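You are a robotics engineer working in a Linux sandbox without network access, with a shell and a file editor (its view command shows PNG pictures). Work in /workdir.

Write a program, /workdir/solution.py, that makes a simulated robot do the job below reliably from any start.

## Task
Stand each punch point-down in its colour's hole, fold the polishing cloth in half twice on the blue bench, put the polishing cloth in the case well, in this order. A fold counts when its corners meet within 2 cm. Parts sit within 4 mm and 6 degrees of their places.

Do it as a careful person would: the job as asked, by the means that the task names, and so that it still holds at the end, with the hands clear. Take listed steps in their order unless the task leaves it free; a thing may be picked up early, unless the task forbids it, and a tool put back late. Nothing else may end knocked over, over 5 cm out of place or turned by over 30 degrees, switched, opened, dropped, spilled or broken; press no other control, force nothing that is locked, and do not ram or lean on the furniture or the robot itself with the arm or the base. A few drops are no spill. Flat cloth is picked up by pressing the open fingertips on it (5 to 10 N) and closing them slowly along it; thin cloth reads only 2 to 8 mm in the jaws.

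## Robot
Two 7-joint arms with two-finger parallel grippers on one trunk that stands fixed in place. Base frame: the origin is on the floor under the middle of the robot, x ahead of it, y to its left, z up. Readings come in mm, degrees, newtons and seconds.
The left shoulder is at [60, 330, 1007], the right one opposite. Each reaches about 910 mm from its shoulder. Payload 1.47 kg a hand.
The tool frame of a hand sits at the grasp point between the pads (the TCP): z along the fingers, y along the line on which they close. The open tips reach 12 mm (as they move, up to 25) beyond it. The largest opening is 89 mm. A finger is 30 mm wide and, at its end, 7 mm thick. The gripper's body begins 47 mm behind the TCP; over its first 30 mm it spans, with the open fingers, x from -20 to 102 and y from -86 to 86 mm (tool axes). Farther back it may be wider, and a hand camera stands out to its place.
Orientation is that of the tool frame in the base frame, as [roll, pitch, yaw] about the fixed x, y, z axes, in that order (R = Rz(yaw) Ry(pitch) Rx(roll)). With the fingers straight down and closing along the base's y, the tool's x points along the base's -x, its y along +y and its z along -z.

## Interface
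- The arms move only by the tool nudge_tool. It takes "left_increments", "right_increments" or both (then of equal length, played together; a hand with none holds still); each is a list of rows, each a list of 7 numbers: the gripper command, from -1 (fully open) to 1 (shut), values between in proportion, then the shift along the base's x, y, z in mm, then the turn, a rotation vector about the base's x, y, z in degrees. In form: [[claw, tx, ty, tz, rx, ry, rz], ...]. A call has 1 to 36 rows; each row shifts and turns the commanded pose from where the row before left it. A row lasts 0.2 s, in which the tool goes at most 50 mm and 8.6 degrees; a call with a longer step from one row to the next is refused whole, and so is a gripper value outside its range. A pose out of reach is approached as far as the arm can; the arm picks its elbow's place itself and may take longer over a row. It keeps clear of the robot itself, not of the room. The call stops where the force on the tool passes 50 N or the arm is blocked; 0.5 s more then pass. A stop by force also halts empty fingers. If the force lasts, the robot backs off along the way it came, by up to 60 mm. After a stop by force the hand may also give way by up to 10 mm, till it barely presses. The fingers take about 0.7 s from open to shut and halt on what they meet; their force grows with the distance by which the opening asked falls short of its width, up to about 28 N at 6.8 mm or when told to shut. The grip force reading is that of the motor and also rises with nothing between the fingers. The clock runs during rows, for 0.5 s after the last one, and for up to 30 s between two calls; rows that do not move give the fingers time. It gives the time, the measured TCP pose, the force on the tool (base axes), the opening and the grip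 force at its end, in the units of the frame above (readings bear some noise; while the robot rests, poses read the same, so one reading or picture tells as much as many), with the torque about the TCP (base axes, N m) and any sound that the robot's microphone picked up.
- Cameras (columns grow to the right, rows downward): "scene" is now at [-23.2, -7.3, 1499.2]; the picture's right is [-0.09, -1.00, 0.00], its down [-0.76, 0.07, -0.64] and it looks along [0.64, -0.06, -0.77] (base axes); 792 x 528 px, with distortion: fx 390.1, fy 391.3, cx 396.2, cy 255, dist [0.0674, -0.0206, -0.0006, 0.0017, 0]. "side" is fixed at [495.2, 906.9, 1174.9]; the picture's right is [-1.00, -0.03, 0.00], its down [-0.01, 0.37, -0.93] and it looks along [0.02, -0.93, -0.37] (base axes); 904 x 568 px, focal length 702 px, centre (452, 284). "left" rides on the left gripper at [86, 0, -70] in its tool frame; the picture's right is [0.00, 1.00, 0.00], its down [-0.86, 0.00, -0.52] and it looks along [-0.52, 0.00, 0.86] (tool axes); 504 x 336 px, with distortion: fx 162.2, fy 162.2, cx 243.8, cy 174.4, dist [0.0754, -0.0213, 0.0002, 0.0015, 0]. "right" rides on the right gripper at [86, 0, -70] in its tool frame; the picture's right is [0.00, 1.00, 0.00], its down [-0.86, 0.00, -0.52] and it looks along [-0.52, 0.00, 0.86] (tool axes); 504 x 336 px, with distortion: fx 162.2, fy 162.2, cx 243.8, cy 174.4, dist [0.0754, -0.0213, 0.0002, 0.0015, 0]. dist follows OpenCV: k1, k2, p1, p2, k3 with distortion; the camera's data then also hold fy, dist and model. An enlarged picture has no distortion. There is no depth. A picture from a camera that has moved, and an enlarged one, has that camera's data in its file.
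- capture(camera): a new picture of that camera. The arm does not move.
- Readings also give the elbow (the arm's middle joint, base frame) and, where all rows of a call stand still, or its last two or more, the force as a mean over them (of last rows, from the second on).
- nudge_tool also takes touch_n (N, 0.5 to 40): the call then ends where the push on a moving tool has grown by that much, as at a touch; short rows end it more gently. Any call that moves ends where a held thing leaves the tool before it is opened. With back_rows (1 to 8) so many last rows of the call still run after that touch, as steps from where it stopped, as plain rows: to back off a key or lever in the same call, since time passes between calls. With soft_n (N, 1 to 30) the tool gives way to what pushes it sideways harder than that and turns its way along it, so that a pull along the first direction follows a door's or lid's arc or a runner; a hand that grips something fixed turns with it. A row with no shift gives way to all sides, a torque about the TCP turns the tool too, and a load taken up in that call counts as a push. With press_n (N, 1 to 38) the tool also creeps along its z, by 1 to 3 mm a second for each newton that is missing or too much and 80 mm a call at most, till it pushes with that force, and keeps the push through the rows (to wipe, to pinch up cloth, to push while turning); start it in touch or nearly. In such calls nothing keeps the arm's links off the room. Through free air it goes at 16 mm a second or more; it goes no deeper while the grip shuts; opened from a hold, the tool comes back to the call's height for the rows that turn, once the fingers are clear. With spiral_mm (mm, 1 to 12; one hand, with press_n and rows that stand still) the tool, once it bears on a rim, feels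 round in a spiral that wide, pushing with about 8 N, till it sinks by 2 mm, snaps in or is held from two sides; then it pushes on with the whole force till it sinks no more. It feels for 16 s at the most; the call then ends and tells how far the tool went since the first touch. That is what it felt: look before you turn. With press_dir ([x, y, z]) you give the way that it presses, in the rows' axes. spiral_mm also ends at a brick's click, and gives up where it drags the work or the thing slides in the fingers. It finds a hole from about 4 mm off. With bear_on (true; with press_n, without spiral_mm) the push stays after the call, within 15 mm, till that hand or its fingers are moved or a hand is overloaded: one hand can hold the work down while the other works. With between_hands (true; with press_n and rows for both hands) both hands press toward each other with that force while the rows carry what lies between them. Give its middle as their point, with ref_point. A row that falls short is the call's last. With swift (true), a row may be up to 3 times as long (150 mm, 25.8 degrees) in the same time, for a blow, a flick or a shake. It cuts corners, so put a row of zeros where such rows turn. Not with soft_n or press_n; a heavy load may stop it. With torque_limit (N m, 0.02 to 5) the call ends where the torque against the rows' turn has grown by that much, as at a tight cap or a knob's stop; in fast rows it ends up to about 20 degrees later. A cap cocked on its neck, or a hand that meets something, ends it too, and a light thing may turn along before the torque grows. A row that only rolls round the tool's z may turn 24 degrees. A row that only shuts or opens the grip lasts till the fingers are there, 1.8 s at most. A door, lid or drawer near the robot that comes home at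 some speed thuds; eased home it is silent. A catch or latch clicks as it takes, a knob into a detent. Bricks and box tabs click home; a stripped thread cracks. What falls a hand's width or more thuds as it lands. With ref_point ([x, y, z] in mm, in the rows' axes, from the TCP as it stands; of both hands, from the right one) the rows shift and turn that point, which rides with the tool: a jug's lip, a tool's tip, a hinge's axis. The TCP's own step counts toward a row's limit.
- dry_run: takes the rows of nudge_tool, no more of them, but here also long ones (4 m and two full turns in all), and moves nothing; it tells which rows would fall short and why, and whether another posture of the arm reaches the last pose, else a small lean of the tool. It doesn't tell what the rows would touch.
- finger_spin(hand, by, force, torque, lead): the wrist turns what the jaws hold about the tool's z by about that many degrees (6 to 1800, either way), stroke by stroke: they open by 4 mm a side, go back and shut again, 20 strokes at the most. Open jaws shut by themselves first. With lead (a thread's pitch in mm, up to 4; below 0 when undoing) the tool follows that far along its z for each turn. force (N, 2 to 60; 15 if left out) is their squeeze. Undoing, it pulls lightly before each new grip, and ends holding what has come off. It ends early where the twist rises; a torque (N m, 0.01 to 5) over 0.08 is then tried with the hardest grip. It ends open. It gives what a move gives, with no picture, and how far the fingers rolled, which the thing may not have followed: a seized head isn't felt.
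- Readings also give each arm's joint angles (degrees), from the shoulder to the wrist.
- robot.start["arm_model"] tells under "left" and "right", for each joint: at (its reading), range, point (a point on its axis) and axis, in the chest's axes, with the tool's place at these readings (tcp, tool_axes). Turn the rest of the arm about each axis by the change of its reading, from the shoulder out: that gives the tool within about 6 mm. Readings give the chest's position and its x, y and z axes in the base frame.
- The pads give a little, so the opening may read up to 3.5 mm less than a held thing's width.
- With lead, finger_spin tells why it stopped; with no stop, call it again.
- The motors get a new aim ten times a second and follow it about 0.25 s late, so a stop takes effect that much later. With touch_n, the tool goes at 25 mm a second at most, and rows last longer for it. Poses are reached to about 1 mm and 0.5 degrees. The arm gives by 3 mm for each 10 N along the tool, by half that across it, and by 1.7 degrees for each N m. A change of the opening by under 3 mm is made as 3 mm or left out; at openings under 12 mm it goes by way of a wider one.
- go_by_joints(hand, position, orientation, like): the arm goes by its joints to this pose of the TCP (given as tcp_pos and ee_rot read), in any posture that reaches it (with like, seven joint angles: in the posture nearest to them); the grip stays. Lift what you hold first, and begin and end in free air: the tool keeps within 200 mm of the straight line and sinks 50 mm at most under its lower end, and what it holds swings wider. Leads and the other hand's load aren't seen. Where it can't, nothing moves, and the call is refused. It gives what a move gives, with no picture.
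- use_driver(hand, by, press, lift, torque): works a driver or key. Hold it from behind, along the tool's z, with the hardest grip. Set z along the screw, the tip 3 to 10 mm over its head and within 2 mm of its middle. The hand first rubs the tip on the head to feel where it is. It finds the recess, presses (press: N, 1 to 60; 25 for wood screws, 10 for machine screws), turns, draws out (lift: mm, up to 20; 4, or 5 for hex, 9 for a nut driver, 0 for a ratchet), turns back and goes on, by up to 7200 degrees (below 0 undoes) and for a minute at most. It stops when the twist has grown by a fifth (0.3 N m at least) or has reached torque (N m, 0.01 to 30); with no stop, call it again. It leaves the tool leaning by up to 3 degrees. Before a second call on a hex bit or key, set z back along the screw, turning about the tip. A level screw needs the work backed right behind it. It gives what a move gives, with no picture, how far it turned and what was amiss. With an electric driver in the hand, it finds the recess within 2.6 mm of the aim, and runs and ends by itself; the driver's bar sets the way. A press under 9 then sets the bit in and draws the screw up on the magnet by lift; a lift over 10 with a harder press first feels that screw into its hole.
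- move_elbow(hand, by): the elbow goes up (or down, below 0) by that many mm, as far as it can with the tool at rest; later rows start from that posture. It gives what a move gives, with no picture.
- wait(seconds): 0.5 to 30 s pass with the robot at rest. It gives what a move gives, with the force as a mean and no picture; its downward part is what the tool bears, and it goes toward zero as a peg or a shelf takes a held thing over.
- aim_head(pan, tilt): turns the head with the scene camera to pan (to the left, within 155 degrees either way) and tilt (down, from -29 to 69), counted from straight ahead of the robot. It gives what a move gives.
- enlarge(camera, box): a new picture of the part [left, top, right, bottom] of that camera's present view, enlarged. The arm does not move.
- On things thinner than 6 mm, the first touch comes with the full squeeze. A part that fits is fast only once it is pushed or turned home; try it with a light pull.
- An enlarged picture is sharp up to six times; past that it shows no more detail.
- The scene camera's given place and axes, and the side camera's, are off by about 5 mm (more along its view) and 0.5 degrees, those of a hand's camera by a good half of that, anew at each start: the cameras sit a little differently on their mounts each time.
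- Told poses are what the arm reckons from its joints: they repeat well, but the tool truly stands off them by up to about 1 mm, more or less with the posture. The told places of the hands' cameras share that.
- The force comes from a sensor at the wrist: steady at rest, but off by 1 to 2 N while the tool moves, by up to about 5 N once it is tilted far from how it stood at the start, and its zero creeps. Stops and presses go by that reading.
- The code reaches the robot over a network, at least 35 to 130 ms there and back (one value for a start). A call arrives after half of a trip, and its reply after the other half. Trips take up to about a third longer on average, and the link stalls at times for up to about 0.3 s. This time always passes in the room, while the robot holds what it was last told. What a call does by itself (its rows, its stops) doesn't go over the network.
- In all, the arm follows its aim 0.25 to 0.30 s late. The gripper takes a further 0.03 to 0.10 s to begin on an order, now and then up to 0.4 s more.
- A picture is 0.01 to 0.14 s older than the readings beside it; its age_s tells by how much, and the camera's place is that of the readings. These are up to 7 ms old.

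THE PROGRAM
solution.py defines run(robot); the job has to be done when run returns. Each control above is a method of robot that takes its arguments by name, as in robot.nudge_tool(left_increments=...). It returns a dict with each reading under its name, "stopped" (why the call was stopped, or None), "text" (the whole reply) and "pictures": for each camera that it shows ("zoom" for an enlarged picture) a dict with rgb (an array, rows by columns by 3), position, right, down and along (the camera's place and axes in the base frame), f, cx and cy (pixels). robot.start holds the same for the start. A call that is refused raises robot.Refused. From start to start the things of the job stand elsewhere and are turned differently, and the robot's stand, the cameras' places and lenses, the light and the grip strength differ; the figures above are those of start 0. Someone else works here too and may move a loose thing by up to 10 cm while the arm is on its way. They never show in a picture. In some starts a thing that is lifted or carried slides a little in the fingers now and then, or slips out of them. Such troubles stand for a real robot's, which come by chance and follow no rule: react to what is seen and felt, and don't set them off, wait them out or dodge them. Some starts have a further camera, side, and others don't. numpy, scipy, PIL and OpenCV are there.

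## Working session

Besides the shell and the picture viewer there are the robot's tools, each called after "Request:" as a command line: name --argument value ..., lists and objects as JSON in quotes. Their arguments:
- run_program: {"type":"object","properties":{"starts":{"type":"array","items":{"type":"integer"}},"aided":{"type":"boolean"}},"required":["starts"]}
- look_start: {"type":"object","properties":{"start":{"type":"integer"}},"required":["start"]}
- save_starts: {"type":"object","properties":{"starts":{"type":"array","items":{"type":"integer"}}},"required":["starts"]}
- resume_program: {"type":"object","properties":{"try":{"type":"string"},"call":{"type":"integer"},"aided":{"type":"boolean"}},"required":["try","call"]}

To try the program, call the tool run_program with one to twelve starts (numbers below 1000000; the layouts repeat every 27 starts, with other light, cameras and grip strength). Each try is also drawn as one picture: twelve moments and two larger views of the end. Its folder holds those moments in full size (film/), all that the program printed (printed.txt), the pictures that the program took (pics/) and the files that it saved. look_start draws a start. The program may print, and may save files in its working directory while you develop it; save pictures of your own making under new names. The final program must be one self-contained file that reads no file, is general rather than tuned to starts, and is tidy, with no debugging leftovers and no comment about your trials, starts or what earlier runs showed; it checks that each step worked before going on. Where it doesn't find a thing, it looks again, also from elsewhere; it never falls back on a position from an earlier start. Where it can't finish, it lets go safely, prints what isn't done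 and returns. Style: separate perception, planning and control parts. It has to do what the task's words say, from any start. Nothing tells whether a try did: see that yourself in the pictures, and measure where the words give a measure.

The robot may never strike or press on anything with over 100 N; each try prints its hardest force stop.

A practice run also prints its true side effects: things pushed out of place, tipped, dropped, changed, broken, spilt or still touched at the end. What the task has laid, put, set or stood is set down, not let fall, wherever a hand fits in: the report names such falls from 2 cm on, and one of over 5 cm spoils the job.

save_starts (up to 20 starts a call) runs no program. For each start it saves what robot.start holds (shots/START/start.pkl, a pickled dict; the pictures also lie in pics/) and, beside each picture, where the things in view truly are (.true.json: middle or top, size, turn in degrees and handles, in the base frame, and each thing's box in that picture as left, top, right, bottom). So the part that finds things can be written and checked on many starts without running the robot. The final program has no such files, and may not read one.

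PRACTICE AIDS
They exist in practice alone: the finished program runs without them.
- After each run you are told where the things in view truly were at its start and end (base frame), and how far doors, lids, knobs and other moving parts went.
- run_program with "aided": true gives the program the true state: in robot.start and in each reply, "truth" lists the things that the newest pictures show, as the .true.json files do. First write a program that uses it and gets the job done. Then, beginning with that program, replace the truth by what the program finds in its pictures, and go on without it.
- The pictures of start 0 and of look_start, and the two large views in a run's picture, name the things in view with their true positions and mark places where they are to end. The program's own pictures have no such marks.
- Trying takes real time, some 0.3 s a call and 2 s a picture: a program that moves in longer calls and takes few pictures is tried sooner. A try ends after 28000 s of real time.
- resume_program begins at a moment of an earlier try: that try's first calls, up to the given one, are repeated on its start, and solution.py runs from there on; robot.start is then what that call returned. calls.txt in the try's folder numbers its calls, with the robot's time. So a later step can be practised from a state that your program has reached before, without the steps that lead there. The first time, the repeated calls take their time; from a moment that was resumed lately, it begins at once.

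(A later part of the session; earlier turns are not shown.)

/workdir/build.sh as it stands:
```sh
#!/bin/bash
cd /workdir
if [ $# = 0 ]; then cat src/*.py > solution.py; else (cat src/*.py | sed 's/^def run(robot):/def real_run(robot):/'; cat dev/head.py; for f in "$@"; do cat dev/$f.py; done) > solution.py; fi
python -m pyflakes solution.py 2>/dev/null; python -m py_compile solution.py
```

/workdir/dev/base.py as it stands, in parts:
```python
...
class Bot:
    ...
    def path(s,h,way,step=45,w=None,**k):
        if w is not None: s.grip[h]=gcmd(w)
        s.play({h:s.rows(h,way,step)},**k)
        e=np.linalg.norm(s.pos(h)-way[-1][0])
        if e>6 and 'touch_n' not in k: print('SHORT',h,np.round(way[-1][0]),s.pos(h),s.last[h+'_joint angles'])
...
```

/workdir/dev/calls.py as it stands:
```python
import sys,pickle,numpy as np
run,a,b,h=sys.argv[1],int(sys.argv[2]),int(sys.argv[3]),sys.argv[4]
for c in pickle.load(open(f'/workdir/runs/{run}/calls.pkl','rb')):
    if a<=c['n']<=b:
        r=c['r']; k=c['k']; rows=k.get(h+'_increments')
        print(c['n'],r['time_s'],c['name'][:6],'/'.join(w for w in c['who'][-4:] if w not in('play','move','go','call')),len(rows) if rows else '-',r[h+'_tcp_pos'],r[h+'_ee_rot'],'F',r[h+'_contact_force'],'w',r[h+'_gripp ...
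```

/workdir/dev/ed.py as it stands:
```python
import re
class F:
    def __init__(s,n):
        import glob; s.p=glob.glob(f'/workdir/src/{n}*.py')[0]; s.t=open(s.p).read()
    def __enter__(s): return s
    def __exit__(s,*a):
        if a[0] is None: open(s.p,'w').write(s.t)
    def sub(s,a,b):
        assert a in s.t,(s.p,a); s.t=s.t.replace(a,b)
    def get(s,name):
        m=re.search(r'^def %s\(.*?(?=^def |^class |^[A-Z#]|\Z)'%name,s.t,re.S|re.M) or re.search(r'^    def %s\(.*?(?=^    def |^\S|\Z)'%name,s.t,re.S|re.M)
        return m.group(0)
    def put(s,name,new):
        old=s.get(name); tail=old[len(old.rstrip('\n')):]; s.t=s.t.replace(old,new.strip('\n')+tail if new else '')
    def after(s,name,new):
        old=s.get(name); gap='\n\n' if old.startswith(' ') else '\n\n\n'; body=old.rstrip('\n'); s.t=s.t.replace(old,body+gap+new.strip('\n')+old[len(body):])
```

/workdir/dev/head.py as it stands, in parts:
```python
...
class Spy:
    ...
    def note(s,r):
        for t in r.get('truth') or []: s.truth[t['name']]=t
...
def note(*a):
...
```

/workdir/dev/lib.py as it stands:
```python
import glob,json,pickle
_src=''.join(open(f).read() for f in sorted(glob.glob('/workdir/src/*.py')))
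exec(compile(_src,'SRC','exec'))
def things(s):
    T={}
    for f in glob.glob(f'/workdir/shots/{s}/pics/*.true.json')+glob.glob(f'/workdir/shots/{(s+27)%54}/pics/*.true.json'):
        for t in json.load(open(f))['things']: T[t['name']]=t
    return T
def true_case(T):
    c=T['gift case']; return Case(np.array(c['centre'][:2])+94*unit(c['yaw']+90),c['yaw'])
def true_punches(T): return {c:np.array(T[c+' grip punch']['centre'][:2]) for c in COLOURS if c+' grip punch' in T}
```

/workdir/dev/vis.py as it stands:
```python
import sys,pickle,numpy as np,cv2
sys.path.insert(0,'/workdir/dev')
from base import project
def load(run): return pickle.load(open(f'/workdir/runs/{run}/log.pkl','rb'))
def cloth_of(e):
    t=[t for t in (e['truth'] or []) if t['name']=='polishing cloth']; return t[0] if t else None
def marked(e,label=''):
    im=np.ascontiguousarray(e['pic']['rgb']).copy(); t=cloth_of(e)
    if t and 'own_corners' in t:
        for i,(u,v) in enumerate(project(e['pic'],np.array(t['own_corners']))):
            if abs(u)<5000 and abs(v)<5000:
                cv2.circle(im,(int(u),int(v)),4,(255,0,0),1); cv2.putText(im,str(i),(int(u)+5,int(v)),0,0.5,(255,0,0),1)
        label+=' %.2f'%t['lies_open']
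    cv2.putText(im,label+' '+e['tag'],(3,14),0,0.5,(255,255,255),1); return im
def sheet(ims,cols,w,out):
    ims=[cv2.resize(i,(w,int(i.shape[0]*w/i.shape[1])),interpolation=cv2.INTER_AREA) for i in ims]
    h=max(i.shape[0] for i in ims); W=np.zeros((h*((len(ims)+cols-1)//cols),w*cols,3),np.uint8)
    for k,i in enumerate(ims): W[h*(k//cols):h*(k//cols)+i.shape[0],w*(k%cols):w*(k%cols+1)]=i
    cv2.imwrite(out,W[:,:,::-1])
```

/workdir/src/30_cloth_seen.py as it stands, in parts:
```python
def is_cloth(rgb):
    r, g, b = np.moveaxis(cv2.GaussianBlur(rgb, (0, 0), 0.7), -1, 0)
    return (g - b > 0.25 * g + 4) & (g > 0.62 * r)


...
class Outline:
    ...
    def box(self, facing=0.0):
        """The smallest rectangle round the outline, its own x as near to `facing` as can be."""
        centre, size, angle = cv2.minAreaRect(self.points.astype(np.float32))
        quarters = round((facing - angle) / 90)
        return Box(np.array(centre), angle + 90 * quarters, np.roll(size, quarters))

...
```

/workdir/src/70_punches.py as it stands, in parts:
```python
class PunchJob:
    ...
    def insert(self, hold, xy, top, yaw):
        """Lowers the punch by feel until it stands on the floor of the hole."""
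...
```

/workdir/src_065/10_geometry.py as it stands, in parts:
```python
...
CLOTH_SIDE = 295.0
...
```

Request:
resume_program --try "067_start148" --call 126 --aided true

```text
start 148: the program ran to its end; ended at 315 s after 36 calls; force stops 0; side effects: none; picture: runs/069_start148/film.png
truly, at the start (base frame, mm): gift case middle [618.0, -22.0, 771.0], turned -153.0 degrees; white grip punch middle [628.0, -340.0, 802.0], turned -105.0 degrees; yellow grip punch middle [508.0, -308.0, 804.0], turned -105.0 degrees; orange grip punch middle [688.0, -356.0, 806.0], turned -105.0 degrees; red grip punch middle [568.0, -324.0, 808.0], turned -105.0 degrees; pink grip punch middle [718.0, -364.0, 810.0], turned -105.0 degrees; purple grip punch middle [479.0, -300.0, 812.0], turned -105.0 degrees; blue grip punch middle [598.0, -332.0, 814.0], turned -105.0 degrees; green grip punch middle [658.0, -348.0, 816.0], turned -105.0 degrees; black grip punch middle [538.0, -316.0, 818.0], turned -105.0 degrees; polishing cloth middle [495.0, 351.0, 756.0], its own corners [[502.0, 414.0, 741.0], [569.0, 338.0, 778.0], [574.0, 257.0, 741.0], [359.0, 352.0, 741.0]], 38% lying open; blue bench top [755.0, 100.0, 740.0], turned -90.0 degrees; case well top [610.0, -5.0, 746.0], turned -153.0 degrees
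truly, at the end (base frame, mm): gift case middle [618.0, -22.0, 771.0], turned -153.0 degrees; white grip punch middle [628.0, -340.0, 802.0], turned -105.0 degrees; yellow grip punch middle [508.0, -308.0, 804.0], turned -105.0 degrees; orange grip punch middle [688.0, -356.0, 806.0], turned -105.0 degrees; red grip punch middle [568.0, -324.0, 808.0], turned -105.0 degrees; pink grip punch middle [718.0, -364.0, 810.0], turned -105.0 degrees; purple grip punch middle [479.0, -300.0, 812.0], turned -105.0 degrees; blue grip punch middle [598.0, -332.0, 814.0], turned -105.0 degrees; green grip punch middle [658.0, -348.0, 816.0], turned -105.0 degrees; black grip punch middle [538.0, -316.0, 818.0], turned -105.0 degrees; polishing cloth middle [531.0, 305.0, 757.0], its own corners [[562.0, 385.0, 741.0], [570.0, 317.0, 743.0], [529.0, 363.0, 747.0], [484.0, 344.0, 741.0]], 24% lying open; blue bench top [755.0, 100.0, 740.0], turned -90.0 degrees; case well top [610.0, -5.0, 746.0], turned -153.0 degrees
#7 over2    tip 142,290 w 4.0 gap 19 | (155,54,162) (153,44,148) (150,43,147) (142,44,154) top 305.0
#9 down     tip 160,130 w 3.6 gap 22 | (177,62,7) (164,48,1) (160,51,1) (158,50,1) top 142.0
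#11 drawn    tip -52,18 w 3.6 gap 15 | (75,69,11) (84,65,9) (82,67,7) (75,54,7) top 33.0
#15 let go   tip -57,104 w 50.1 gap 14 | (74,68,11) (83,66,9) (82,67,8) (75,54,7) top 21.0
#18 272 case [665.2, -108.6] 207.6
#20 273 folded? [11.4, 17.2] 0.956
#26 296  hold (3.6, 10.1)
#36 314 cloth [541.3, 304.4] | open 0.24 top 57 d [40, 88, 90]  
sim 314.5 real 275 calls 36
```

```bash
cd /workdir; python - <<'E'
import sys; sys.path.insert(0,'/workdir/dev')
from ed import F
with F('30') as f:
    f.put('is_folded','''
def is_folded(cloth, times, fill, spread=14.0):
    """Whether the outline is the trim rectangle of a cloth folded that often: it fills that share of its box,
    which is less than `spread` too large. Layers that miss one another by 2 cm would widen or notch it."""
    size = np.sort(cloth.box().size)
    excess = size - [CLOTH_SIDE / 2, CLOTH_SIDE / times]
    note("folded?", excess, "%.3f" % (cloth.area / size.prod()))
    return -8 < excess.min() and excess.max() < spread and cloth.area > fill * size.prod()
''')
with F('74') as f:
    f.sub("is_folded(cloth, 2, 0.943)","is_folded(cloth, 2, 0.943, 19)")
E
./build.sh f3
```

```text
(no output)
```

Request:
run_program --starts '[144,160,145,142,146,139]' --aided true

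```text
start 144: the program ran to its end; ended at 349 s after 174 calls; force stops 0; side effects: none; picture: runs/070_start144/film.png
truly, at the start (base frame, mm): gift case middle [708.0, -91.0, 771.0], turned 104.0 degrees; white grip punch middle [627.0, -393.0, 802.0], turned -100.0 degrees; yellow grip punch middle [505.0, -373.0, 804.0], turned -100.0 degrees; orange grip punch middle [688.0, -403.0, 806.0], turned -100.0 degrees; red grip punch middle [566.0, -383.0, 808.0], turned -100.0 degrees; pink grip punch middle [719.0, -408.0, 810.0], turned -100.0 degrees; purple grip punch middle [474.0, -367.0, 812.0], turned -100.0 degrees; blue grip punch middle [597.0, -388.0, 814.0], turned -100.0 degrees; green grip punch middle [658.0, -398.0, 816.0], turned -100.0 degrees; black grip punch middle [536.0, -378.0, 818.0], turned -100.0 degrees; polishing cloth middle [548.0, 296.0, 756.0], its own corners [[582.0, 341.0, 744.0], [643.0, 271.0, 745.0], [597.0, 206.0, 741.0], [403.0, 345.0, 741.0]], 39% lying open; blue bench top [805.0, 50.0, 740.0], turned -90.0 degrees; case well top [727.0, -86.0, 746.0], turned 104.0 degrees
truly, at the end (base frame, mm): gift case middle [708.0, -91.0, 771.0], turned 104.0 degrees; white grip punch middle [627.0, -393.0, 802.0], turned -100.0 degrees; yellow grip punch middle [505.0, -373.0, 804.0], turned -100.0 degrees; orange grip punch middle [688.0, -403.0, 806.0], turned -100.0 degrees; red grip punch middle [566.0, -383.0, 808.0], turned -100.0 degrees; pink grip punch middle [719.0, -408.0, 810.0], turned -100.0 degrees; purple grip punch middle [474.0, -367.0, 812.0], turned -100.0 degrees; blue grip punch middle [597.0, -388.0, 814.0], turned -100.0 degrees; green grip punch middle [658.0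, -398.0, 816.0], turned -100.0 degrees; black grip punch middle [536.0, -378.0, 818.0], turned -100.0 degrees; polishing cloth middle [734.0, -86.0, 750.0], its own corners [[788.0, -2.0, 753.0], [789.0, -4.0, 754.0], [788.0, -11.0, 747.0], [788.0, -4.0, 749.0]], 27% lying open; blue bench top [805.0, 50.0, 740.0], turned -90.0 degrees; case well top [727.0, -86.0, 746.0], turned 104.0 degrees; tempering block middle [597.0, -388.0, 771.0], turned -10.0 degrees
left [-1.1, -0.9, 1.5, -0.0, -0.1, 0.1]
#18 29 case [618.0, -114.4] 104.2
#23 37 cloth [532.8, 287.0] | open 0.39 top 55 d [80, 239, 251]  
#23 37 flat? 0.386 [125.5, 226.6, 132.4, 185.8]
#29 52 cloth [470.7, 373.7] | open 0.45 top 41 d [91, 193, 220]  
#29 52 corner [593.2, 446.3] 205.2 9.9
#36 70 cloth [615.3, 333.8] | open 0.85 top 17 d [203, 340, 368]  
#36 70 flat? 0.821 [243.8, 286.0, 237.1, 294.4]
#42 82 cloth [543.1, 401.4] | open 0.72 top 25 d [214, 320, 349]  
#42 82 corner [714.8, 321.5] 163.7 8.8
#49 100 cloth [613.8, 339.4] | open 0.60 top 17 d [163, 290, 371]  
#49 100 flat? 0.572 [252.3, 293.6, 194.7, 212.9]
#55 112 cloth [490.8, 397.5] | open 0.61 top 19 d [161, 286, 356]  
#55 112 corner [628.8, 371.9] 162.9 3.8
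#62 130 cloth [599.6, 334.3] | open 0.98 top 8 d [288, 397, 421] [1, 1, 1, 1] 
#62 130 flat? 0.956 [285.7, 284.6, 284.6, 287.4]
#84 169 cloth [602.9, 334.0] | open 1.00 top 4 d [291, 408, 422] [1, 1, 1, 1] 
#84 169 tent [605.4, 334.4] -57.8 [15.0, 15.0, 18.0, 22.0, 21.0, 12.0, 8.0, 7.0]
#93 195  hold (2.3, 21.7) (2.3, 19.4)
#102 214 cloth [628.3, 290.6] | open 0.53 top 16 d [4, 7, 293, 296, 299, 303] [2, 1, 1, 3] 
#102 214 folded? [4.8, 7.5] 0.964
#108 225 cloth [554.1, 597.8] | open 0.52 top 16 d [5, 8, 292, 296, 299, 303] [2, 1, 1, 3] 
#118 242 cloth [555.2, 597.5] | open 0.52 top 14 d [5, 8, 291, 295, 298, 302] [2, 1, 1, 3] 
#124 251 cloth [513.8, 598.8] | open 0.51 top 13 d [3, 7, 288, 290, 294, 296] [2, 1, -11, -11] 
#126 258  hold (2.9, 28.3)
#128 261  page 294.4 13.9 -0.7
#134 272 cloth [588.6, 598.1] | open 0.28 top 15 d [5, 7, 7, 7, 8, 11] 658,668,2 663,667,1 655,671,7 663,670,7 
#140 280 cloth [590.5, 598.5] | open 0.27 top 14 d [5, 7, 7, 7, 8, 11] 660,668,2 665,667,1 657,672,7 665,670,7 
#140 280 folded? [4.2, 5.7] 0.971
   >> bench gap 11 (-1,-1,2) (3,-2,1) (-4,2,7) (3,0,7) top 14.0
#142 283 case [617.4, -114.9] 104.1
#142 283 lay right [162.0, -113.0]
#149 297 cloth [432.0, 211.8] | open 0.28 top 12 d [6, 6, 6, 7, 8, 12] 499,285,2 505,283,1 496,288,7 504,286,6 
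#156 306 cloth [429.9, 90.9] | open 0.28 top 10 d [5, 6, 7, 7, 8, 11] 497,164,2 502,163,1 494,167,7 502,166,6 
#162 327  hold (7.2, 13.5)
#172 348 case [613.8, -116.6] 103.7
   >> well gap 10 (3,0,13) (1,-1,14) (-5,1,7) (1,0,9) top 21.0
#174 349 cloth well [723.6, -89.8] (array([728., -94.]), -8.4) | open 0.27 top 21 d [2, 4, 5, 7, 10, 11] 788,-2,13 789,-4,14 788,-11,7 788,-4,9 [734.0, -86.0, 750.0]
#174 349 folded? [5.7, 8.2] 0.967
sim 348.9 real 991 calls 174

start 160: the program ran to its end; ended at 615 s after 295 calls; force stops 1, the hardest at 54 N; side effects: none; picture: runs/070_start160/film.png
truly, at the start (base frame, mm): gift case middle [706.0, -107.0, 771.0], turned 171.0 degrees; white grip punch middle [628.0, -401.0, 802.0], turned -88.0 degrees; yellow grip punch middle [504.0, -405.0, 804.0], turned -88.0 degrees; orange grip punch middle [690.0, -399.0, 806.0], turned -88.0 degrees; red grip punch middle [566.0, -403.0, 808.0], turned -88.0 degrees; pink grip punch middle [721.0, -398.0, 810.0], turned -88.0 degrees; purple grip punch middle [473.0, -406.0, 812.0], turned -88.0 degrees; blue grip punch middle [597.0, -402.0, 814.0], turned -88.0 degrees; green grip punch middle [659.0, -400.0, 816.0], turned -88.0 degrees; black grip punch middle [535.0, -404.0, 818.0], turned -88.0 degrees; polishing cloth middle [511.0, 236.0, 756.0], its own corners [[525.0, 301.0, 741.0], [593.0, 263.0, 741.0], [593.0, 129.0, 741.0], [354.0, 241.0, 741.0]], 43% lying open; blue bench top [755.0, 0.0, 740.0], turned -90.0 degrees; case well top [709.0, -88.0, 746.0], turned 171.0 degrees; tempering block middle [597.0, -402.0, 771.0], turned 2.0 degrees
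truly, at the end (base frame, mm): gift case middle [706.0, -107.0, 771.0], turned 171.0 degrees; white grip punch middle [628.0, -401.0, 802.0], turned -88.0 degrees; yellow grip punch middle [504.0, -405.0, 804.0], turned -88.0 degrees; orange grip punch middle [690.0, -399.0, 806.0], turned -88.0 degrees; red grip punch middle [566.0, -403.0, 808.0], turned -88.0 degrees; pink grip punch middle [721.0, -398.0, 810.0], turned -88.0 degrees; purple grip punch middle [473.0, -406.0, 812.0], turned -88.0 degrees; blue grip punch middle [597.0, -402.0, 814.0], turned -88.0 degrees; green grip punch middle [659.0, -400.0, 816.0], turned -88.0 degrees; black grip punch middle [535.0, -404.0, 818.0], turned -88.0 degrees; polishing cloth middle [595.0, 285.0, 743.0], its own corners [[675.0, 423.0, 748.0], [679.0, 423.0, 741.0], [437.0, 249.0, 741.0], [432.0, 264.0, 742.0]], 51% lying open; blue bench top [755.0, 0.0, 740.0], turned -90.0 degrees; case well top [709.0, -88.0, 746.0], turned 171.0 degrees
3] 443,234,3 441,232,1 432,227,6 433,232,5 
#154 303 cloth [370.5, 89.3] | open 0.25 top 11 d [3, 5, 9, 10, 13, 15] 436,163,3 434,162,1 423,157,6 426,161,5 
#159 317  hold (14.8, 20.1)
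#169 338 case [693.4, -198.8] 171.0
   >> well gap 160 (-43,-4,8) (6,44,7) (-37,36,9) (74,-76,29) top 51.0
#171 339 cloth well [711.0, -87.2] (array([745., -98.]), 22.9) | open 0.31 top 51 d [42, 140, 160]  [744.0, -102.0, 762.0]
#171 339 folded? [24.0, 86.3] 0.681
#177 359  hold (6.5, 21.4)
#184 375 case [693.3, -198.5] 171.0
#186 376 cloth well [711.1, -86.9] None | open 0.22 top 77 d [30, 82, 91]  [552.0, 199.0, 763.0]
#191 384 cloth [558.2, 198.1] | open 0.22 top 77 d [30, 82, 91]  
#191 384 folded? [-33.0, 47.4] 0.673
#191 384 folded? [-33.0, -100.1] 0.673
#191 384 flat? 0.173 [67.3, 181.5, 86.0, 140.8]
#198 395 cloth [411.4, 420.9] | open 0.25 top 66 d [30, 119, 119]  
#198 395 corner [477.7, 459.1] 237.4 12.2
#205 414 cloth [582.5, 385.8] | open 0.37 top 37 d [114, 250, 330]  
#205 414 folded? [0.7, 50.6] 0.560
#205 414 flat? 0.329 [34.6, 334.0, 31.4, 336.6]
#211 427 cloth [402.3, 431.6] | open 0.36 top 42 d [115, 239, 328]  
#211 427 corner [495.4, 407.0] 185.9 23.8
#218 444 cloth [651.7, 372.5] | open 0.38 top 34 d [118, 279, 316]  
#218 444 folded? [38.4, 1.1] 0.511
#218 444 flat? 0.323 [164.7, 292.6, 48.7, 311.6]
#224 456 cloth [448.2, 424.8] | open 0.39 top 21 d [110, 282, 321]  
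#224 456 corner [623.9, 456.3] 229.3 12.2
#231 475 cloth [580.6, 389.7] | open 0.31 top 32 d [82, 294, 349]  
#231 475 folded? [-47.5, 48.1] 0.684
#231 475 flat? 0.270 [44.4, 292.9, 93.3, 337.4]
#237 488 cloth [474.5, 425.0] | open 0.32 top 24 d [83, 289, 344]  
#237 488 corner [601.0, 437.2] 159.4 14.4
#244 505 cloth [603.1, 323.3] | open 0.42 top 23 d [95, 292, 323]  
#244 505 folded? [20.3, 6.3] 0.661
#244 505 flat? 0.384 [111.0, 215.9, 171.9, 292.8]
#250 518 cloth [414.9, 430.1] | open 0.42 top 22 d [96, 289, 324]  
#250 518 corner [531.5, 452.4] 173.0 2.3
#257 535 cloth [550.1, 362.0] | open 0.96 top 11 d [280, 386, 422] [7, 1, 1, 1] 
#257 535 folded? [146.8, 0.4] 0.918
#257 535 flat? 0.917 [281.6, 273.7, 280.4, 285.8]
#279 573 cloth [550.3, 362.1] | open 0.99 top 6 d [287, 402, 422] [4, 1, 1, 1] 
#279 573 tent [551.5, 362.5] -56.8 [14.0, 14.0, 17.0, 17.0, 16.0, 7.0, 3.0, 2.0]
#286 597  hold (2.5, 20.9) (2.9, 21.1)
#295 615 cloth [593.3, 285.7] | open 0.51 top 22 d [8, 16, 290, 294, 295, 298] [8, 1, 1, 2] 
FAILED the cloth is not folded and in the well
sim 614.7 real 2028 calls 295

start 145: the program ran to its end; ended at 307 s after 158 calls; force stops 0; side effects: none; picture: runs/070_start145/film.png
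truly, at the start (base frame, mm): gift case middle [736.0, -103.0, 771.0], turned 33.0 degrees; white grip punch middle [686.0, -450.0, 802.0], turned -108.0 degrees; yellow grip punch middle [569.0, -412.0, 804.0], turned -108.0 degrees; orange grip punch middle [745.0, -469.0, 806.0], turned -108.0 degrees; red grip punch middle [627.0, -431.0, 808.0], turned -108.0 degrees; pink grip punch middle [775.0, -479.0, 810.0], turned -108.0 degrees; purple grip punch middle [539.0, -402.0, 812.0], turned -108.0 degrees; blue grip punch middle [657.0, -441.0, 814.0], turned -108.0 degrees; green grip punch middle [716.0, -460.0, 816.0], turned -108.0 degrees; black grip punch middle [598.0, -421.0, 818.0], turned -108.0 degrees; polishing cloth middle [514.0, 234.0, 755.0], its own corners [[527.0, 286.0, 742.0], [600.0, 268.0, 742.0], [607.0, 159.0, 741.0], [376.0, 210.0, 741.0]], 40% lying open; blue bench top [755.0, 0.0, 740.0], turned -90.0 degrees; case well top [746.0, -119.0, 746.0], turned 33.0 degrees
truly, at the end (base frame, mm): gift case middle [736.0, -103.0, 771.0], turned 33.0 degrees; white grip punch middle [686.0, -450.0, 802.0], turned -108.0 degrees; yellow grip punch middle [569.0, -412.0, 804.0], turned -108.0 degrees; orange grip punch middle [745.0, -469.0, 806.0], turned -108.0 degrees; red grip punch middle [627.0, -431.0, 808.0], turned -108.0 degrees; pink grip punch middle [775.0, -479.0, 810.0], turned -108.0 degrees; purple grip punch middle [539.0, -402.0, 812.0], turned -108.0 degrees; blue grip punch middle [657.0, -441.0, 814.0], turned -108.0 degrees; green grip punch middle [716.0, -460.0, 816.0], turned -108.0 degrees; black grip punch middle [598.0, -421.0, 818.0], turned -108.0 degrees; polishing cloth middle [748.0, -121.0,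 750.0], its own corners [[847.0, -137.0, 750.0], [844.0, -138.0, 753.0], [839.0, -144.0, 747.0], [846.0, -144.0, 749.0]], 28% lying open; blue bench top [755.0, 0.0, 740.0], turned -90.0 degrees; case well top [746.0, -119.0, 746.0], turned 33.0 degrees; tempering block middle [657.0, -441.0, 771.0], turned -18.0 degrees
#7 12 case [685.7, -23.4] 33.1
#13 23 mount left [-0.6, -0.9, -2.2, 0.1, 0.3, 0.3]
#18 30 case [686.6, -24.9] 32.9
#23 38 cloth [509.0, 217.7] | open 0.40 top 46 d [75, 231, 237]  
#23 38 flat? 0.390 [112.7, 217.5, 167.5, 158.9]
#30 49 cloth [409.5, 426.2] | open 0.42 top 35 d [67, 202, 213]  
#30 49 corner [531.0, 416.5] 196.5 4.4
#37 67 cloth [554.6, 359.0] | open 0.61 top 23 d [180, 296, 418]  
#37 67 flat? 0.584 [289.0, 179.6, 219.2, 290.2]
#43 78 cloth [416.6, 425.8] | open 0.63 top 23 d [175, 290, 414]  
#43 78 corner [547.6, 450.5] 190.1 7.4
#50 96 cloth [553.5, 359.2] | open 0.98 top 9 d [288, 397, 421] [1, 1, 1, 2] 
#50 96 flat? 0.951 [285.8, 282.9, 284.2, 288.9]
#72 134 cloth [553.4, 359.8] | open 1.00 top 5 d [292, 410, 422] [1, 1, 1, 2] 
#72 134 tent [555.4, 360.3] -57.5 [14.0, 14.0, 17.0, 17.0, 15.0, 6.0, 2.0, 1.0]
#80 162  hold (2.3, 27.9) (2.3, 20.5)
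#89 180 cloth [600.2, 283.1] | open 0.52 top 19 d [6, 9, 293, 296, 299, 302] [2, 1, 1, 3] 
#89 180 folded? [5.8, 6.8] 0.960
#95 190 cloth [504.1, 599.9] | open 0.51 top 19 d [7, 9, 293, 297, 299, 303] [2, 1, 1, 3] 
#105 207 cloth [505.0, 597.7] | open 0.52 top 15 d [6, 8, 292, 296, 297, 301] [2, 1, 1, 3] 
#111 216 cloth [460.5, 600.1] | open 0.51 top 16 d [6, 9, 291, 294, 296, 299] [2, 1, -8, -5] 
#113 223  hold (2.9, 27.9)
#115 226  page 294.9 15.0 0.2
#121 235 cloth [537.2, 599.2] | open 0.29 top 13 d [3, 4, 5, 5, 7, 8] 607,669,2 609,667,1 603,669,5 610,671,3 
#127 243 cloth [537.2, 599.3] | open 0.29 top 13 d [3, 4, 5, 5, 7, 8] 607,670,2 609,667,1 603,669,5 610,671,3 
#127 243 folded? [4.1, 5.0] 0.977
   >> bench gap 7 (0,0,2) (1,-2,1) (-4,0,5) (2,1,3) top 13.0
#129 247 case [686.6, -25.1] 32.9
#129 247 lay right [162.0, -113.0]
#135 261 cloth [381.1, 202.7] | open 0.27 top 11 d [2, 4, 5, 5, 6, 8] 447,277,2 448,275,1 443,276,5 450,279,3 
#141 269 cloth [381.6, 90.4] | open 0.26 top 11 d [3, 4, 5, 5, 7, 8] 448,165,2 450,163,1 444,164,5 451,167,3 
#146 283  hold (5.2, 27.5)
#156 306 case [684.7, -24.4] 33.4
   >> well gap 11 (4,1,10) (1,2,13) (-5,0,7) (0,-3,9) top 21.0
#158 307 cloth well [746.8, -118.8] (array([ 743., -122.]), -12.0) | open 0.28 top 21 d [4, 7, 7, 7, 10, 11] 847,-137,10 844,-138,13 839,-144,7 846,-144,9 [748.0, -121.0, 750.0]
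#158 307 folded? [9.0, 10.6] 0.949
sim 306.8 real 866 calls 158

start 142: the program ran to its end; ended at 326 s after 171 calls; force stops 0; side effects: none; picture: runs/070_start142/film.png
truly, at the start (base frame, mm): gift case middle [696.0, 9.0, 771.0], turned 66.0 degrees; white grip punch middle [578.0, -247.0, 802.0], turned -80.0 degrees; yellow grip punch middle [456.0, -267.0, 804.0], turned -80.0 degrees; orange grip punch middle [639.0, -236.0, 806.0], turned -80.0 degrees; red grip punch middle [517.0, -257.0, 808.0], turned -80.0 degrees; pink grip punch middle [670.0, -231.0, 810.0], turned -80.0 degrees; purple grip punch middle [425.0, -273.0, 812.0], turned -80.0 degrees; blue grip punch middle [548.0, -252.0, 814.0], turned -80.0 degrees; green grip punch middle [609.0, -241.0, 816.0], turned -80.0 degrees; black grip punch middle [487.0, -262.0, 818.0], turned -80.0 degrees; polishing cloth middle [580.0, 359.0, 758.0], its own corners [[605.0, 430.0, 741.0], [689.0, 337.0, 754.0], [635.0, 257.0, 741.0], [503.0, 365.0, 743.0]], 37% lying open; blue bench top [755.0, 150.0, 740.0], turned -90.0 degrees; case well top [713.0, 1.0, 746.0], turned 66.0 degrees
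truly, at the end (base frame, mm): gift case middle [696.0, 9.0, 771.0], turned 66.0 degrees; white grip punch middle [578.0, -247.0, 802.0], turned -80.0 degrees; yellow grip punch middle [456.0, -267.0, 804.0], turned -80.0 degrees; orange grip punch middle [639.0, -236.0, 806.0], turned -80.0 degrees; red grip punch middle [517.0, -257.0, 808.0], turned -80.0 degrees; pink grip punch middle [670.0, -231.0, 810.0], turned -80.0 degrees; purple grip punch middle [425.0, -273.0, 812.0], turned -80.0 degrees; blue grip punch middle [548.0, -252.0, 814.0], turned -80.0 degrees; green grip punch middle [609.0, -241.0, 816.0], turned -80.0 degrees; black grip punch middle [487.0, -262.0, 818.0], turned -80.0 degrees; polishing cloth middle [717.0, -2.0, 750.0], its own corners [[807.0, 27.0, 747.0], [810.0, 37.0, 748.0], [808.0, 39.0, 749.0], [808.0, 35.0, 750.0]], 27% lying open; blue bench top [755.0, 150.0, 740.0], turned -90.0 degrees; case well top [713.0, 1.0, 746.0], turned 66.0 degrees; tempering block middle [548.0, -252.0, 771.0], turned 10.0 degrees
2 mount left [2.1, 0.0, 5.9, 0.0, 0.1, -0.0]
#18 29 case [610.7, 46.5] 65.4
#23 36 cloth [572.4, 344.4] | open 0.37 top 56 d [97, 176, 188]  
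#23 36 flat? 0.354 [126.0, 189.2, 97.0, 197.6]
#29 45 cloth [447.7, 430.8] | open 0.36 top 50 d [85, 154, 181]  
#29 45 corner [562.1, 384.7] 157.3 28.2
#36 64 cloth [556.6, 374.1] | open 0.81 top 22 d [199, 315, 381]  
#36 64 flat? 0.787 [249.6, 277.1, 232.9, 279.3]
#42 74 cloth [479.5, 424.7] | open 0.81 top 22 d [201, 336, 370]  
#42 74 corner [658.5, 450.5] 189.1 4.8
#49 92 cloth [554.2, 356.2] | open 0.68 top 16 d [165, 297, 417]  
#49 92 flat? 0.650 [287.9, 163.4, 269.8, 291.7]
#55 103 cloth [443.4, 422.4] | open 0.69 top 22 d [164, 297, 409]  
#55 103 corner [589.8, 451.8] 188.2 9.1
#62 121 cloth [549.5, 353.2] | open 0.97 top 11 d [283, 393, 422] [5, 8, 6, 1] 
#62 121 flat? 0.946 [285.7, 280.6, 287.9, 289.7]
#84 160 cloth [549.3, 352.3] | open 1.00 top 6 d [290, 407, 422] [5, 6, 4, 1] 
#84 160 tent [550.7, 352.7] -56.0 [11.0, 11.0, 15.0, 16.0, 15.0, 6.0, 2.0, 1.0]
#93 186  hold (2.3, 28.0) (2.3, 28.7)
#102 204 cloth [589.0, 294.4] | open 0.52 top 16 d [8, 10, 290, 295, 297, 302] [1, 9, 7, 7] 
#102 204 folded? [5.1, 9.1] 0.954
#108 215 cloth [502.6, 597.1] | open 0.52 top 15 d [8, 10, 290, 296, 297, 303] [1, 9, 7, 7] 
#118 230 cloth [503.3, 596.6] | open 0.52 top 10 d [8, 9, 289, 294, 296, 301] [1, 9, 7, 7] 
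#124 239 cloth [459.4, 600.4] | open 0.51 top 11 d [8, 23, 282, 289, 295, 302] [-14, 4, 7, 7] 
#126 246  hold (2.7, 28.5)
#128 249  page 293.6 13.7 -0.3
#134 258 cloth [533.2, 598.3] | open 0.27 top 15 d [5, 5, 9, 11, 14, 15] 599,669,14 612,668,6 603,670,4 608,669,3 
#140 267 cloth [533.8, 598.6] | open 0.27 top 14 d [4, 6, 9, 10, 13, 13] 600,669,13 612,669,7 604,670,4 608,670,3 
#140 267 folded? [1.9, 4.1] 0.972
   >> bench gap 13 (-5,0,13) (6,0,7) (-2,0,4) (1,0,3) top 14.0
#142 271 case [610.5, 45.9] 65.3
#142 271 lay right [162.0, -113.0]
#148 283 cloth [378.3, 319.8] | open 0.26 top 14 d [4, 5, 8, 10, 13, 14] 440,395,14 452,395,7 444,396,5 448,396,4 
#154 292 cloth [378.3, 91.4] | open 0.26 top 13 d [5, 6, 9, 9, 13, 13] 442,167,13 454,167,7 445,167,4 450,167,3 
#159 306  hold (5.7, 28.4)
#169 325 case [611.7, 47.8] 65.7
   >> well gap 12 (-7,-1,7) (2,0,8) (3,2,9) (0,0,10) top 21.0
#171 326 cloth well [714.7, 1.3] (array([714.,  -4.]), -13.6) | open 0.27 top 21 d [3, 3, 4, 9, 10, 12] 807,27,7 810,37,8 808,39,9 808,35,10 [717.0, -2.0, 750.0]
#171 326 folded? [4.2, 8.5] 0.965
sim 326.2 real 951 calls 171

start 146: the program ran to its end; ended at 296 s after 150 calls; force stops 1, the hardest at 50 N; side effects: none; picture: runs/070_start146/film.png
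truly, at the start (base frame, mm): gift case middle [682.0, -45.0, 771.0], turned -19.0 degrees; white grip punch middle [537.0, -319.0, 802.0], turned -79.0 degrees; yellow grip punch middle [415.0, -343.0, 804.0], turned -79.0 degrees; orange grip punch middle [598.0, -307.0, 806.0], turned -79.0 degrees; red grip punch middle [476.0, -331.0, 808.0], turned -79.0 degrees; pink grip punch middle [628.0, -300.0, 810.0], turned -79.0 degrees; purple grip punch middle [385.0, -350.0, 812.0], turned -79.0 degrees; blue grip punch middle [507.0, -325.0, 814.0], turned -79.0 degrees; green grip punch middle [567.0, -313.0, 816.0], turned -79.0 degrees; black grip punch middle [446.0, -337.0, 818.0], turned -79.0 degrees; polishing cloth middle [444.0, 318.0, 754.0], its own corners [[483.0, 384.0, 741.0], [532.0, 310.0, 741.0], [490.0, 206.0, 741.0], [294.0, 366.0, 741.0]], 42% lying open; blue bench top [655.0, 50.0, 740.0], turned -90.0 degrees; case well top [676.0, -63.0, 746.0], turned -19.0 degrees
truly, at the end (base frame, mm): gift case middle [682.0, -45.0, 771.0], turned -19.0 degrees; white grip punch middle [537.0, -319.0, 802.0], turned -79.0 degrees; yellow grip punch middle [415.0, -343.0, 804.0], turned -79.0 degrees; orange grip punch middle [598.0, -307.0, 806.0], turned -79.0 degrees; red grip punch middle [476.0, -331.0, 808.0], turned -79.0 degrees; pink grip punch middle [628.0, -300.0, 810.0], turned -79.0 degrees; purple grip punch middle [385.0, -350.0, 812.0], turned -79.0 degrees; blue grip punch middle [507.0, -325.0, 814.0], turned -79.0 degrees; green grip punch middle [567.0, -313.0, 816.0], turned -79.0 degrees; black grip punch middle [446.0, -337.0, 818.0], turned -79.0 degrees; polishing cloth middle [677.0, -65.0, 749.0], its own corners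 [[725.0, -154.0, 748.0], [721.0, -153.0, 752.0], [719.0, -140.0, 747.0], [723.0, -154.0, 747.0]], 28% lying open; blue bench top [655.0, 50.0, 740.0], turned -90.0 degrees; case well top [676.0, -63.0, 746.0], turned -19.0 degrees; tempering block middle [507.0, -325.0, 771.0], turned 11.0 degrees
#7 13 case [712.2, 41.5] 341.0
#13 23 mount left [-1.4, -0.8, -1.1, -0.1, -0.2, -0.1]
#18 31 case [713.6, 44.2] 341.1
#23 38 cloth [425.8, 309.4] | open 0.42 top 50 d [89, 244, 253]  
#23 38 flat? 0.403 [200.3, 217.0, 155.1, 128.5]
#29 47 cloth [331.1, 493.7] | open 0.45 top 38 d [101, 249, 292]  
#29 47 corner [444.6, 474.9] 185.5 4.3
#36 65 cloth [454.9, 409.1] | open 0.68 top 15 d [154, 295, 416]  
#36 65 flat? 0.635 [288.2, 151.8, 273.8, 287.9]
#42 77 cloth [335.4, 490.1] | open 0.67 top 14 d [157, 291, 412]  
#42 77 corner [480.7, 505.1] 182.4 4.8
STOPPED 45 86.5 stopped in row 27 (left hand): the force on the tool passed its limit at 50 N (the readings are from after the stop); the commanded pose is now the me
#49 94 cloth [454.9, 402.6] | open 0.97 top 9 d [284, 395, 420] [5, 1, 1, 1] 
#49 94 flat? 0.935 [285.8, 278.7, 281.1, 285.7]
#71 132 cloth [454.9, 402.6] | open 1.00 top 7 d [290, 408, 421] [3, 1, 1, 1] 
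#71 132 tent [455.7, 403.2] -50.9 [10.0, 10.0, 14.0, 16.0, 14.0, 4.0, 0.0, 0.0]
#80 163  hold (2.8, 18.2) (2.5, 20.0)
#89 182 cloth [497.8, 349.0] | open 0.52 top 18 d [6, 10, 291, 296, 297, 302] [7, 1, 1, 3] 
#89 182 folded? [5.3, 5.4] 0.958
#95 192 cloth [404.1, 599.2] | open 0.52 top 18 d [6, 10, 292, 297, 297, 302] [7, 1, 1, 3] 
#105 208 cloth [409.9, 597.7] | open 0.52 top 13 d [5, 9, 291, 295, 296, 300] [7, 1, 1, 3] 
#111 217 cloth [362.0, 600.1] | open 0.51 top 13 d [5, 10, 288, 291, 293, 297] [7, 1, -10, -9] 
#113 224  hold (2.8, 28.3)
#115 227  page 292.7 15.2 -1.0
#121 236 cloth [435.9, 601.4] | open 0.28 top 15 d [5, 6, 6, 7, 8, 9] 505,672,5 509,670,1 503,669,8 511,670,7 
#127 244 cloth [436.5, 601.2] | open 0.27 top 13 d [4, 6, 6, 7, 7, 9] 505,672,5 509,670,1 504,669,8 511,670,7 
#127 244 folded? [3.2, 3.3] 0.977
   >> bench gap 8 (-2,1,5) (1,0,1) (-3,-1,8) (3,0,7) top 13.0
#129 248 case [713.9, 44.2] 341.1
#129 248 lay left [148.0, -113.0]
#135 262 cloth [280.3, 597.0] | open 0.29 top 11 d [5, 6, 7, 7, 8, 9] 348,671,5 351,668,1 346,668,8 354,669,7 
#138 271  hold (5.3, 28.2)
#148 295 case [714.1, 44.0] 341.1
   >> well gap 15 (4,-2,8) (0,-2,12) (-6,8,7) (2,-3,7) top 19.0
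#150 296 cloth well [677.4, -62.9] (array([675., -62.]), -12.3) | open 0.28 top 19 d [2, 5, 6, 14, 15, 15] 725,-154,8 721,-153,12 719,-140,7 723,-154,7 [677.0, -65.0, 749.0]
#150 296 folded? [7.7, 9.6] 0.962
sim 296.0 real 846 calls 150

start 139: the program ran to its end; ended at 347 s after 184 calls; force stops 1, the hardest at 57 N; side effects: ps cloth on the floor; picture: runs/070_start139/film.png
truly, at the start (base frame, mm): gift case middle [707.0, -45.0, 771.0], turned 172.0 degrees; white grip punch middle [610.0, -322.0, 802.0], turned -90.0 degrees; yellow grip punch middle [486.0, -323.0, 804.0], turned -90.0 degrees; orange grip punch middle [672.0, -322.0, 806.0], turned -90.0 degrees; red grip punch middle [548.0, -323.0, 808.0], turned -90.0 degrees; pink grip punch middle [703.0, -322.0, 810.0], turned -90.0 degrees; purple grip punch middle [455.0, -323.0, 812.0], turned -90.0 degrees; blue grip punch middle [579.0, -322.0, 814.0], turned -90.0 degrees; green grip punch middle [641.0, -322.0, 816.0], turned -90.0 degrees; black grip punch middle [517.0, -323.0, 818.0], turned -90.0 degrees; polishing cloth middle [552.0, 258.0, 757.0], its own corners [[582.0, 327.0, 741.0], [636.0, 254.0, 741.0], [591.0, 130.0, 741.0], [428.0, 316.0, 741.0]], 39% lying open; blue bench top [755.0, 100.0, 740.0], turned -90.0 degrees; case well top [710.0, -27.0, 746.0], turned 172.0 degrees; tempering block middle [579.0, -322.0, 771.0], turned 0.0 degrees
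truly, at the end (base frame, mm): gift case middle [707.0, -45.0, 771.0], turned 172.0 degrees; white grip punch middle [610.0, -322.0, 802.0], turned -90.0 degrees; yellow grip punch middle [486.0, -323.0, 804.0], turned -90.0 degrees; orange grip punch middle [672.0, -322.0, 806.0], turned -90.0 degrees; red grip punch middle [548.0, -323.0, 808.0], turned -90.0 degrees; pink grip punch middle [703.0, -322.0, 810.0], turned -90.0 degrees; purple grip punch middle [455.0, -323.0, 812.0], turned -90.0 degrees; blue grip punch middle [579.0, -322.0, 814.0], turned -90.0 degrees; green grip punch middle [641.0, -322.0, 816.0], turned -90.0 degrees; black grip punch middle [517.0, -323.0, 818.0], turned -90.0 degrees; polishing cloth middle [349.0, 298.0, 22.0], its own corners [[413.0, 175.0, 1.0], [384.0, 231.0, 3.0], [279.0, 375.0, 1.0], [344.0, 214.0, 1.0]], 22% lying open; blue bench top [755.0, 100.0, 740.0], turned -90.0 degrees; case well top [710.0, -27.0, 746.0], turned 172.0 degrees; tempering block middle [579.0, -322.0, 771.0], turned 0.0 degrees
#7 12 case [697.4, -133.9] 171.8
#13 22 mount left [1.6, -0.8, -0.3, -0.0, 0.5, 0.2]
#18 29 case [695.2, -138.5] 171.9
#23 37 cloth [542.1, 244.9] | open 0.39 top 61 d [91, 217, 247]  
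#23 37 flat? 0.339 [208.2, 190.6, 131.9, 142.7]
#29 48 cloth [427.6, 428.2] | open 0.45 top 57 d [49, 240, 262]  
#29 48 corner [543.6, 435.3] 166.1 15.5
#36 66 cloth [594.2, 365.8] | open 0.58 top 51 d [70, 293, 319]  
#36 66 flat? 0.550 [250.6, 268.9, 127.1, 193.5]
#42 78 cloth [410.5, 414.3] | open 0.58 top 47 d [97, 289, 311]  
#42 78 corner [525.7, 409.2] 172.2 18.4
#49 96 cloth [590.3, 355.5] | open 0.59 top 18 d [77, 294, 370]  
#49 96 flat? 0.540 [77.8, 360.1, 133.3, 285.3]
#55 105 cloth [468.6, 424.9] | open 0.58 top 18 d [73, 295, 365]  
#55 105 corner [649.0, 432.0] 195.8 3.3
#62 123 cloth [558.2, 357.0] | open 0.70 top 18 d [188, 303, 412]  
#62 123 flat? 0.651 [287.9, 181.1, 248.7, 290.5]
#68 135 cloth [442.7, 422.9] | open 0.66 top 18 d [195, 297, 404]  
#68 135 corner [590.6, 458.6] 189.9 7.0
#75 152 cloth [552.4, 362.5] | open 0.97 top 11 d [284, 390, 422] [1, 1, 3, 1] 
#75 152 flat? 0.917 [281.7, 273.8, 280.5, 284.7]
#97 192 cloth [552.1, 362.4] | open 1.00 top 6 d [289, 405, 424] [1, 1, 1, 1] 
#97 192 tent [555.5, 361.8] -57.3 [14.0, 15.0, 18.0, 20.0, 18.0, 9.0, 4.0, 3.0]
#106 217  hold (2.4, 24.9) (2.4, 17.1)
#115 234 cloth [589.9, 303.3] | open 0.52 top 18 d [8, 9, 291, 296, 298, 303] [1, 3, 3, 1] 
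#115 234 folded? [2.7, 4.4] 0.950
#121 244 cloth [450.0, 597.4] | open 0.52 top 18 d [9, 10, 290, 296, 298, 304] [1, 3, 3, 1] 
#130 259 cloth [419.1, 593.4] | open 0.52 top 15 d [8, 9, 290, 295, 297, 302] [1, 3, 3, 1] 
#138 269 cloth [378.4, 601.6] | open 0.52 top 15 d [8, 9, 289, 294, 296, 301] [-4, -3, 3, 1] 
#140 278  hold (2.8, 25.2)
#142 280  page 119.4 30.5 0.0
#150 290 cloth [461.1, 595.3] | open 0.51 top 22 d [10, 18, 275, 283, 283, 290] [-14, 2, 3, 1] 
#158 300 cloth [446.6, 603.0] | open 0.51 top 17 d [10, 15, 279, 280, 287, 287] [-14, -1, 3, 1] 
#158 300 folded? [0.5, 113.5] 0.634
#158 300 folded? [0.5, -34.0] 0.634
#158 300 flat? 0.281 [60.2, 255.6, 143.7, 269.6]
#164 315 cloth [453.3, 437.0] | open 0.52 top 17 d [8, 11, 278, 284, 286, 292] [1, 2, 3, -2] 
#164 315 corner [532.4, 451.6] 158.5 11.8
STOPPED 168 325.1 stopped in row 2 (left hand): the force on the tool passed its limit at 57 N (the readings are from after the stop); the commanded pose is now the mea
FAILED the cloth is nowhere to be seen
sim 347.3 real 945 calls 184
```

```bash
cd /workdir; grep -n "" runs/070_start160/printed.txt | sed -n 14,36p | cut -c1-190; python dev/calls.py 070_start160 154 162 right; python dev/calls.py 070_start139 164 175 left; python - <<'E'
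import sys; sys.path.insert(0,'/workdir/dev')
from lib import *
from vis import *
L=load('070_start139'); ims=[]
for e in L:
    if e['n'] in(115,121,130,138,158,164):
        im=np.ascontiguousarray(e['pic']['rgb']).copy(); m=is_cloth(np.float32(im)); c,_=cv2.findContours(np.uint8(m),cv2.RETR_LIST,cv2.CHAIN_APPROX_NONE); cv2.drawContours(im,c,-1,(255,0,0),1); cv2.putText(im,'#%d'%e['n'],(5,20),0,0.7,(255,255,255),2); ims.append(im)
L=load('070_start160')
for e in L:
    if e['n'] in(140,148,154,146,147):
        ims.append(marked(e,'#%d'%e['n']))
sheet(ims,3,560,'v/a.png')
E
```

```text
14:#55 114 cloth [456.7, 412.6] | open 0.69 top 38 d [148, 299, 360]  
15:#55 114 corner [619.0, 410.3] 182.3 3.2
16:STOPPED 58 120.9 stopped in row 9 (left hand): the force on the tool passed its limit at 54 N (the readings are from after the stop); the commanded pose is now the mea
17:#62 128 cloth [563.2, 372.6] | open 1.00 top 12 d [286, 412, 418] [4, 1, 1, 1] 
18:#62 128 flat? 0.949 [289.5, 277.7, 287.6, 290.9]
19:#84 167 cloth [565.6, 373.7] | open 1.00 top 7 d [293, 418, 419] [3, 1, 1, 1] 
20:#84 167 tent [564.6, 375.3] -60.5 [20.0, 20.0, 23.0, 26.0, 24.0, 12.0, 7.0, 6.0]
21:#93 198  hold (2.9, 14.7) (3.6, 4.6)
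22:#102 216 cloth [596.1, 314.6] | open 0.52 top 21 d [6, 13, 294, 296, 299, 302] [6, 1, 1, 2] 
23:#102 216 folded? [0.6, 3.5] 0.965
24:#108 227 cloth [502.3, 592.8] | open 0.50 top 21 d [7, 13, 294, 297, 299, 302] [6, 1, 1, 2] 
25:#118 244 cloth [496.7, 591.2] | open 0.53 top 16 d [5, 8, 295, 297, 299, 301] [5, 1, 1, 2] 
26:#124 252 cloth [465.2, 593.5] | open 0.51 top 12 d [6, 10, 293, 294, 295, 296] [6, 1, -9, -2] 
27:#126 259  hold (2.9, 21.6)
28:#128 262  page 289.0 11.8 -5.0
29:#134 270 cloth [530.5, 599.7] | open 0.27 top 19 d [5, 5, 13, 14, 15, 16] 606,674,5 604,672,1 593,665,6 592,670,5 
30:#140 278 cloth [528.8, 599.8] | open 0.28 top 17 d [4, 6, 9, 10, 10, 11] 603,672,4 601,671,1 595,664,6 593,670,5 
31:#140 278 folded? [-5.2, 2.1] 0.956
32:   >> bench gap 11 (4,2,4) (2,1,1) (-2,-5,6) (-5,0,5) top 17.0
33:#142 282 case [690.8, -199.0] 171.0
34:#142 282 lay right [-162.0, -113.0]
35:#148 295 cloth [375.4, 159.5] | open 0.25 top 12 d [3, 5, 9, 10, 11, 13] 443,234,3 441,232,1 432,227,6 433,232,5 
36:#154 303 cloth [370.5, 89.3] | open 0.25 top 11 d [3, 5, 9, 10, 13, 15] 436,163,3 434,162,1 423,157,6 426,161,5 
155 304.0 nudge_ park - [329.9, -559.7, 1099.7] [-179.8, 0.1, -19.9] F [0.6, 0.5, -0.3] w 49.6 0.1 
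156 306.1 go_by_ stow/give_way/park/rest - [330.0, -559.5, 1099.7] [-179.8, 0.1, -19.9] F [0.7, 0.3, -0.2] w 49.6 0.2 
157 311.1 nudge_ travel 18 [277.7, 89.1, 872.3] [120.2, 0.1, 89.6] F [1.5, 0.3, 0.2] w 49.6 0.2 
158 314.0 nudge_ scoop 7 [327.1, 89.8, 749.5] [119.8, 0.1, 89.6] F [1.5, 0.4, 0.5] w 76.4 0.1 
159 316.7 nudge_ stow/stow/scoop 8 [302.3, 91.0, 760.8] [120.0, 0.0, 89.5] F [1.9, 0.3, 0.6] w 14.8 20.1 
160 323.3 nudge_ stow 29 [830.1, -106.8, 1047.7] [133.7, -0.7, 81.1] F [1.8, 0.3, 0.6] w 13.7 18.0 
161 324.1 nudge_ travel 1 [831.2, -106.7, 1047.5] [134.2, -0.2, 81.1] F [1.5, 0.7, 0.6] w 13.7 18.1 
162 326.5 nudge_ stow 8 [847.7, -109.6, 883.8] [121.9, -0.1, 81.0] F [2.0, 0.3, 0.5] w 13.7 18.6 
165 317.3 nudge_ hang/press 9 [507.8, 460.9, 768.3] [179.9, 0.4, -5.4] F [0.6, 0.2, 0.4] w 0.0 19.7 
166 318.5 nudge_ hang/press/jaws 3 [510.8, 461.5, 765.9] [-179.7, -0.1, -5.4] F [-5.7, -0.5, 25.3] w 0.0 20.6 
167 324.2 nudge_ drag 25 [354.5, 428.0, 766.1] [179.5, -0.3, 5.2] F [0.7, -6.2, 26.1] w 0.0 20.8 
168 325.1 nudge_ drag 15 [369.5, 430.7, 766.5] [-179.9, -0.1, 5.8] F [0.7, 1.5, 5.3] w 0.0 20.5 stopped in row 2 (left hand): the force on the too
169 326.0 nudge_ drag 15 [374.5, 428.3, 766.2] [180.0, 0.1, 5.8] F [-2.4, 0.1, 11.8] w 0.0 19.7 
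170 326.9 nudge_ drag 15 [374.6, 428.3, 766.2] [180.0, 0.1, 5.8] F [-2.6, 0.3, 11.8] w 0.0 20.3 
171 328.1 nudge_ hang/lift 2 [372.5, 428.0, 834.3] [179.8, 0.0, 5.7] F [0.6, -0.2, 0.5] w 0.0 20.2 
172 331.1 nudge_ travel 8 [495.5, 351.8, 1081.6] [179.9, -14.6, 0.1] F [0.4, 0.4, 0.5] w 88.8 0.0 
174 332.2 nudge_ park 1 [495.5, 351.8, 1081.7] [179.9, -14.6, 0.1] F [0.5, 0.3, 0.4] w 88.8 0.0 
175 335.1 go_by_ search/overviews/park/rest - [329.8, 560.5, 1099.7] [-179.7, 0.0, 19.8] F [0.4, 0.3, 0.3] w 88.8 0.1 
```

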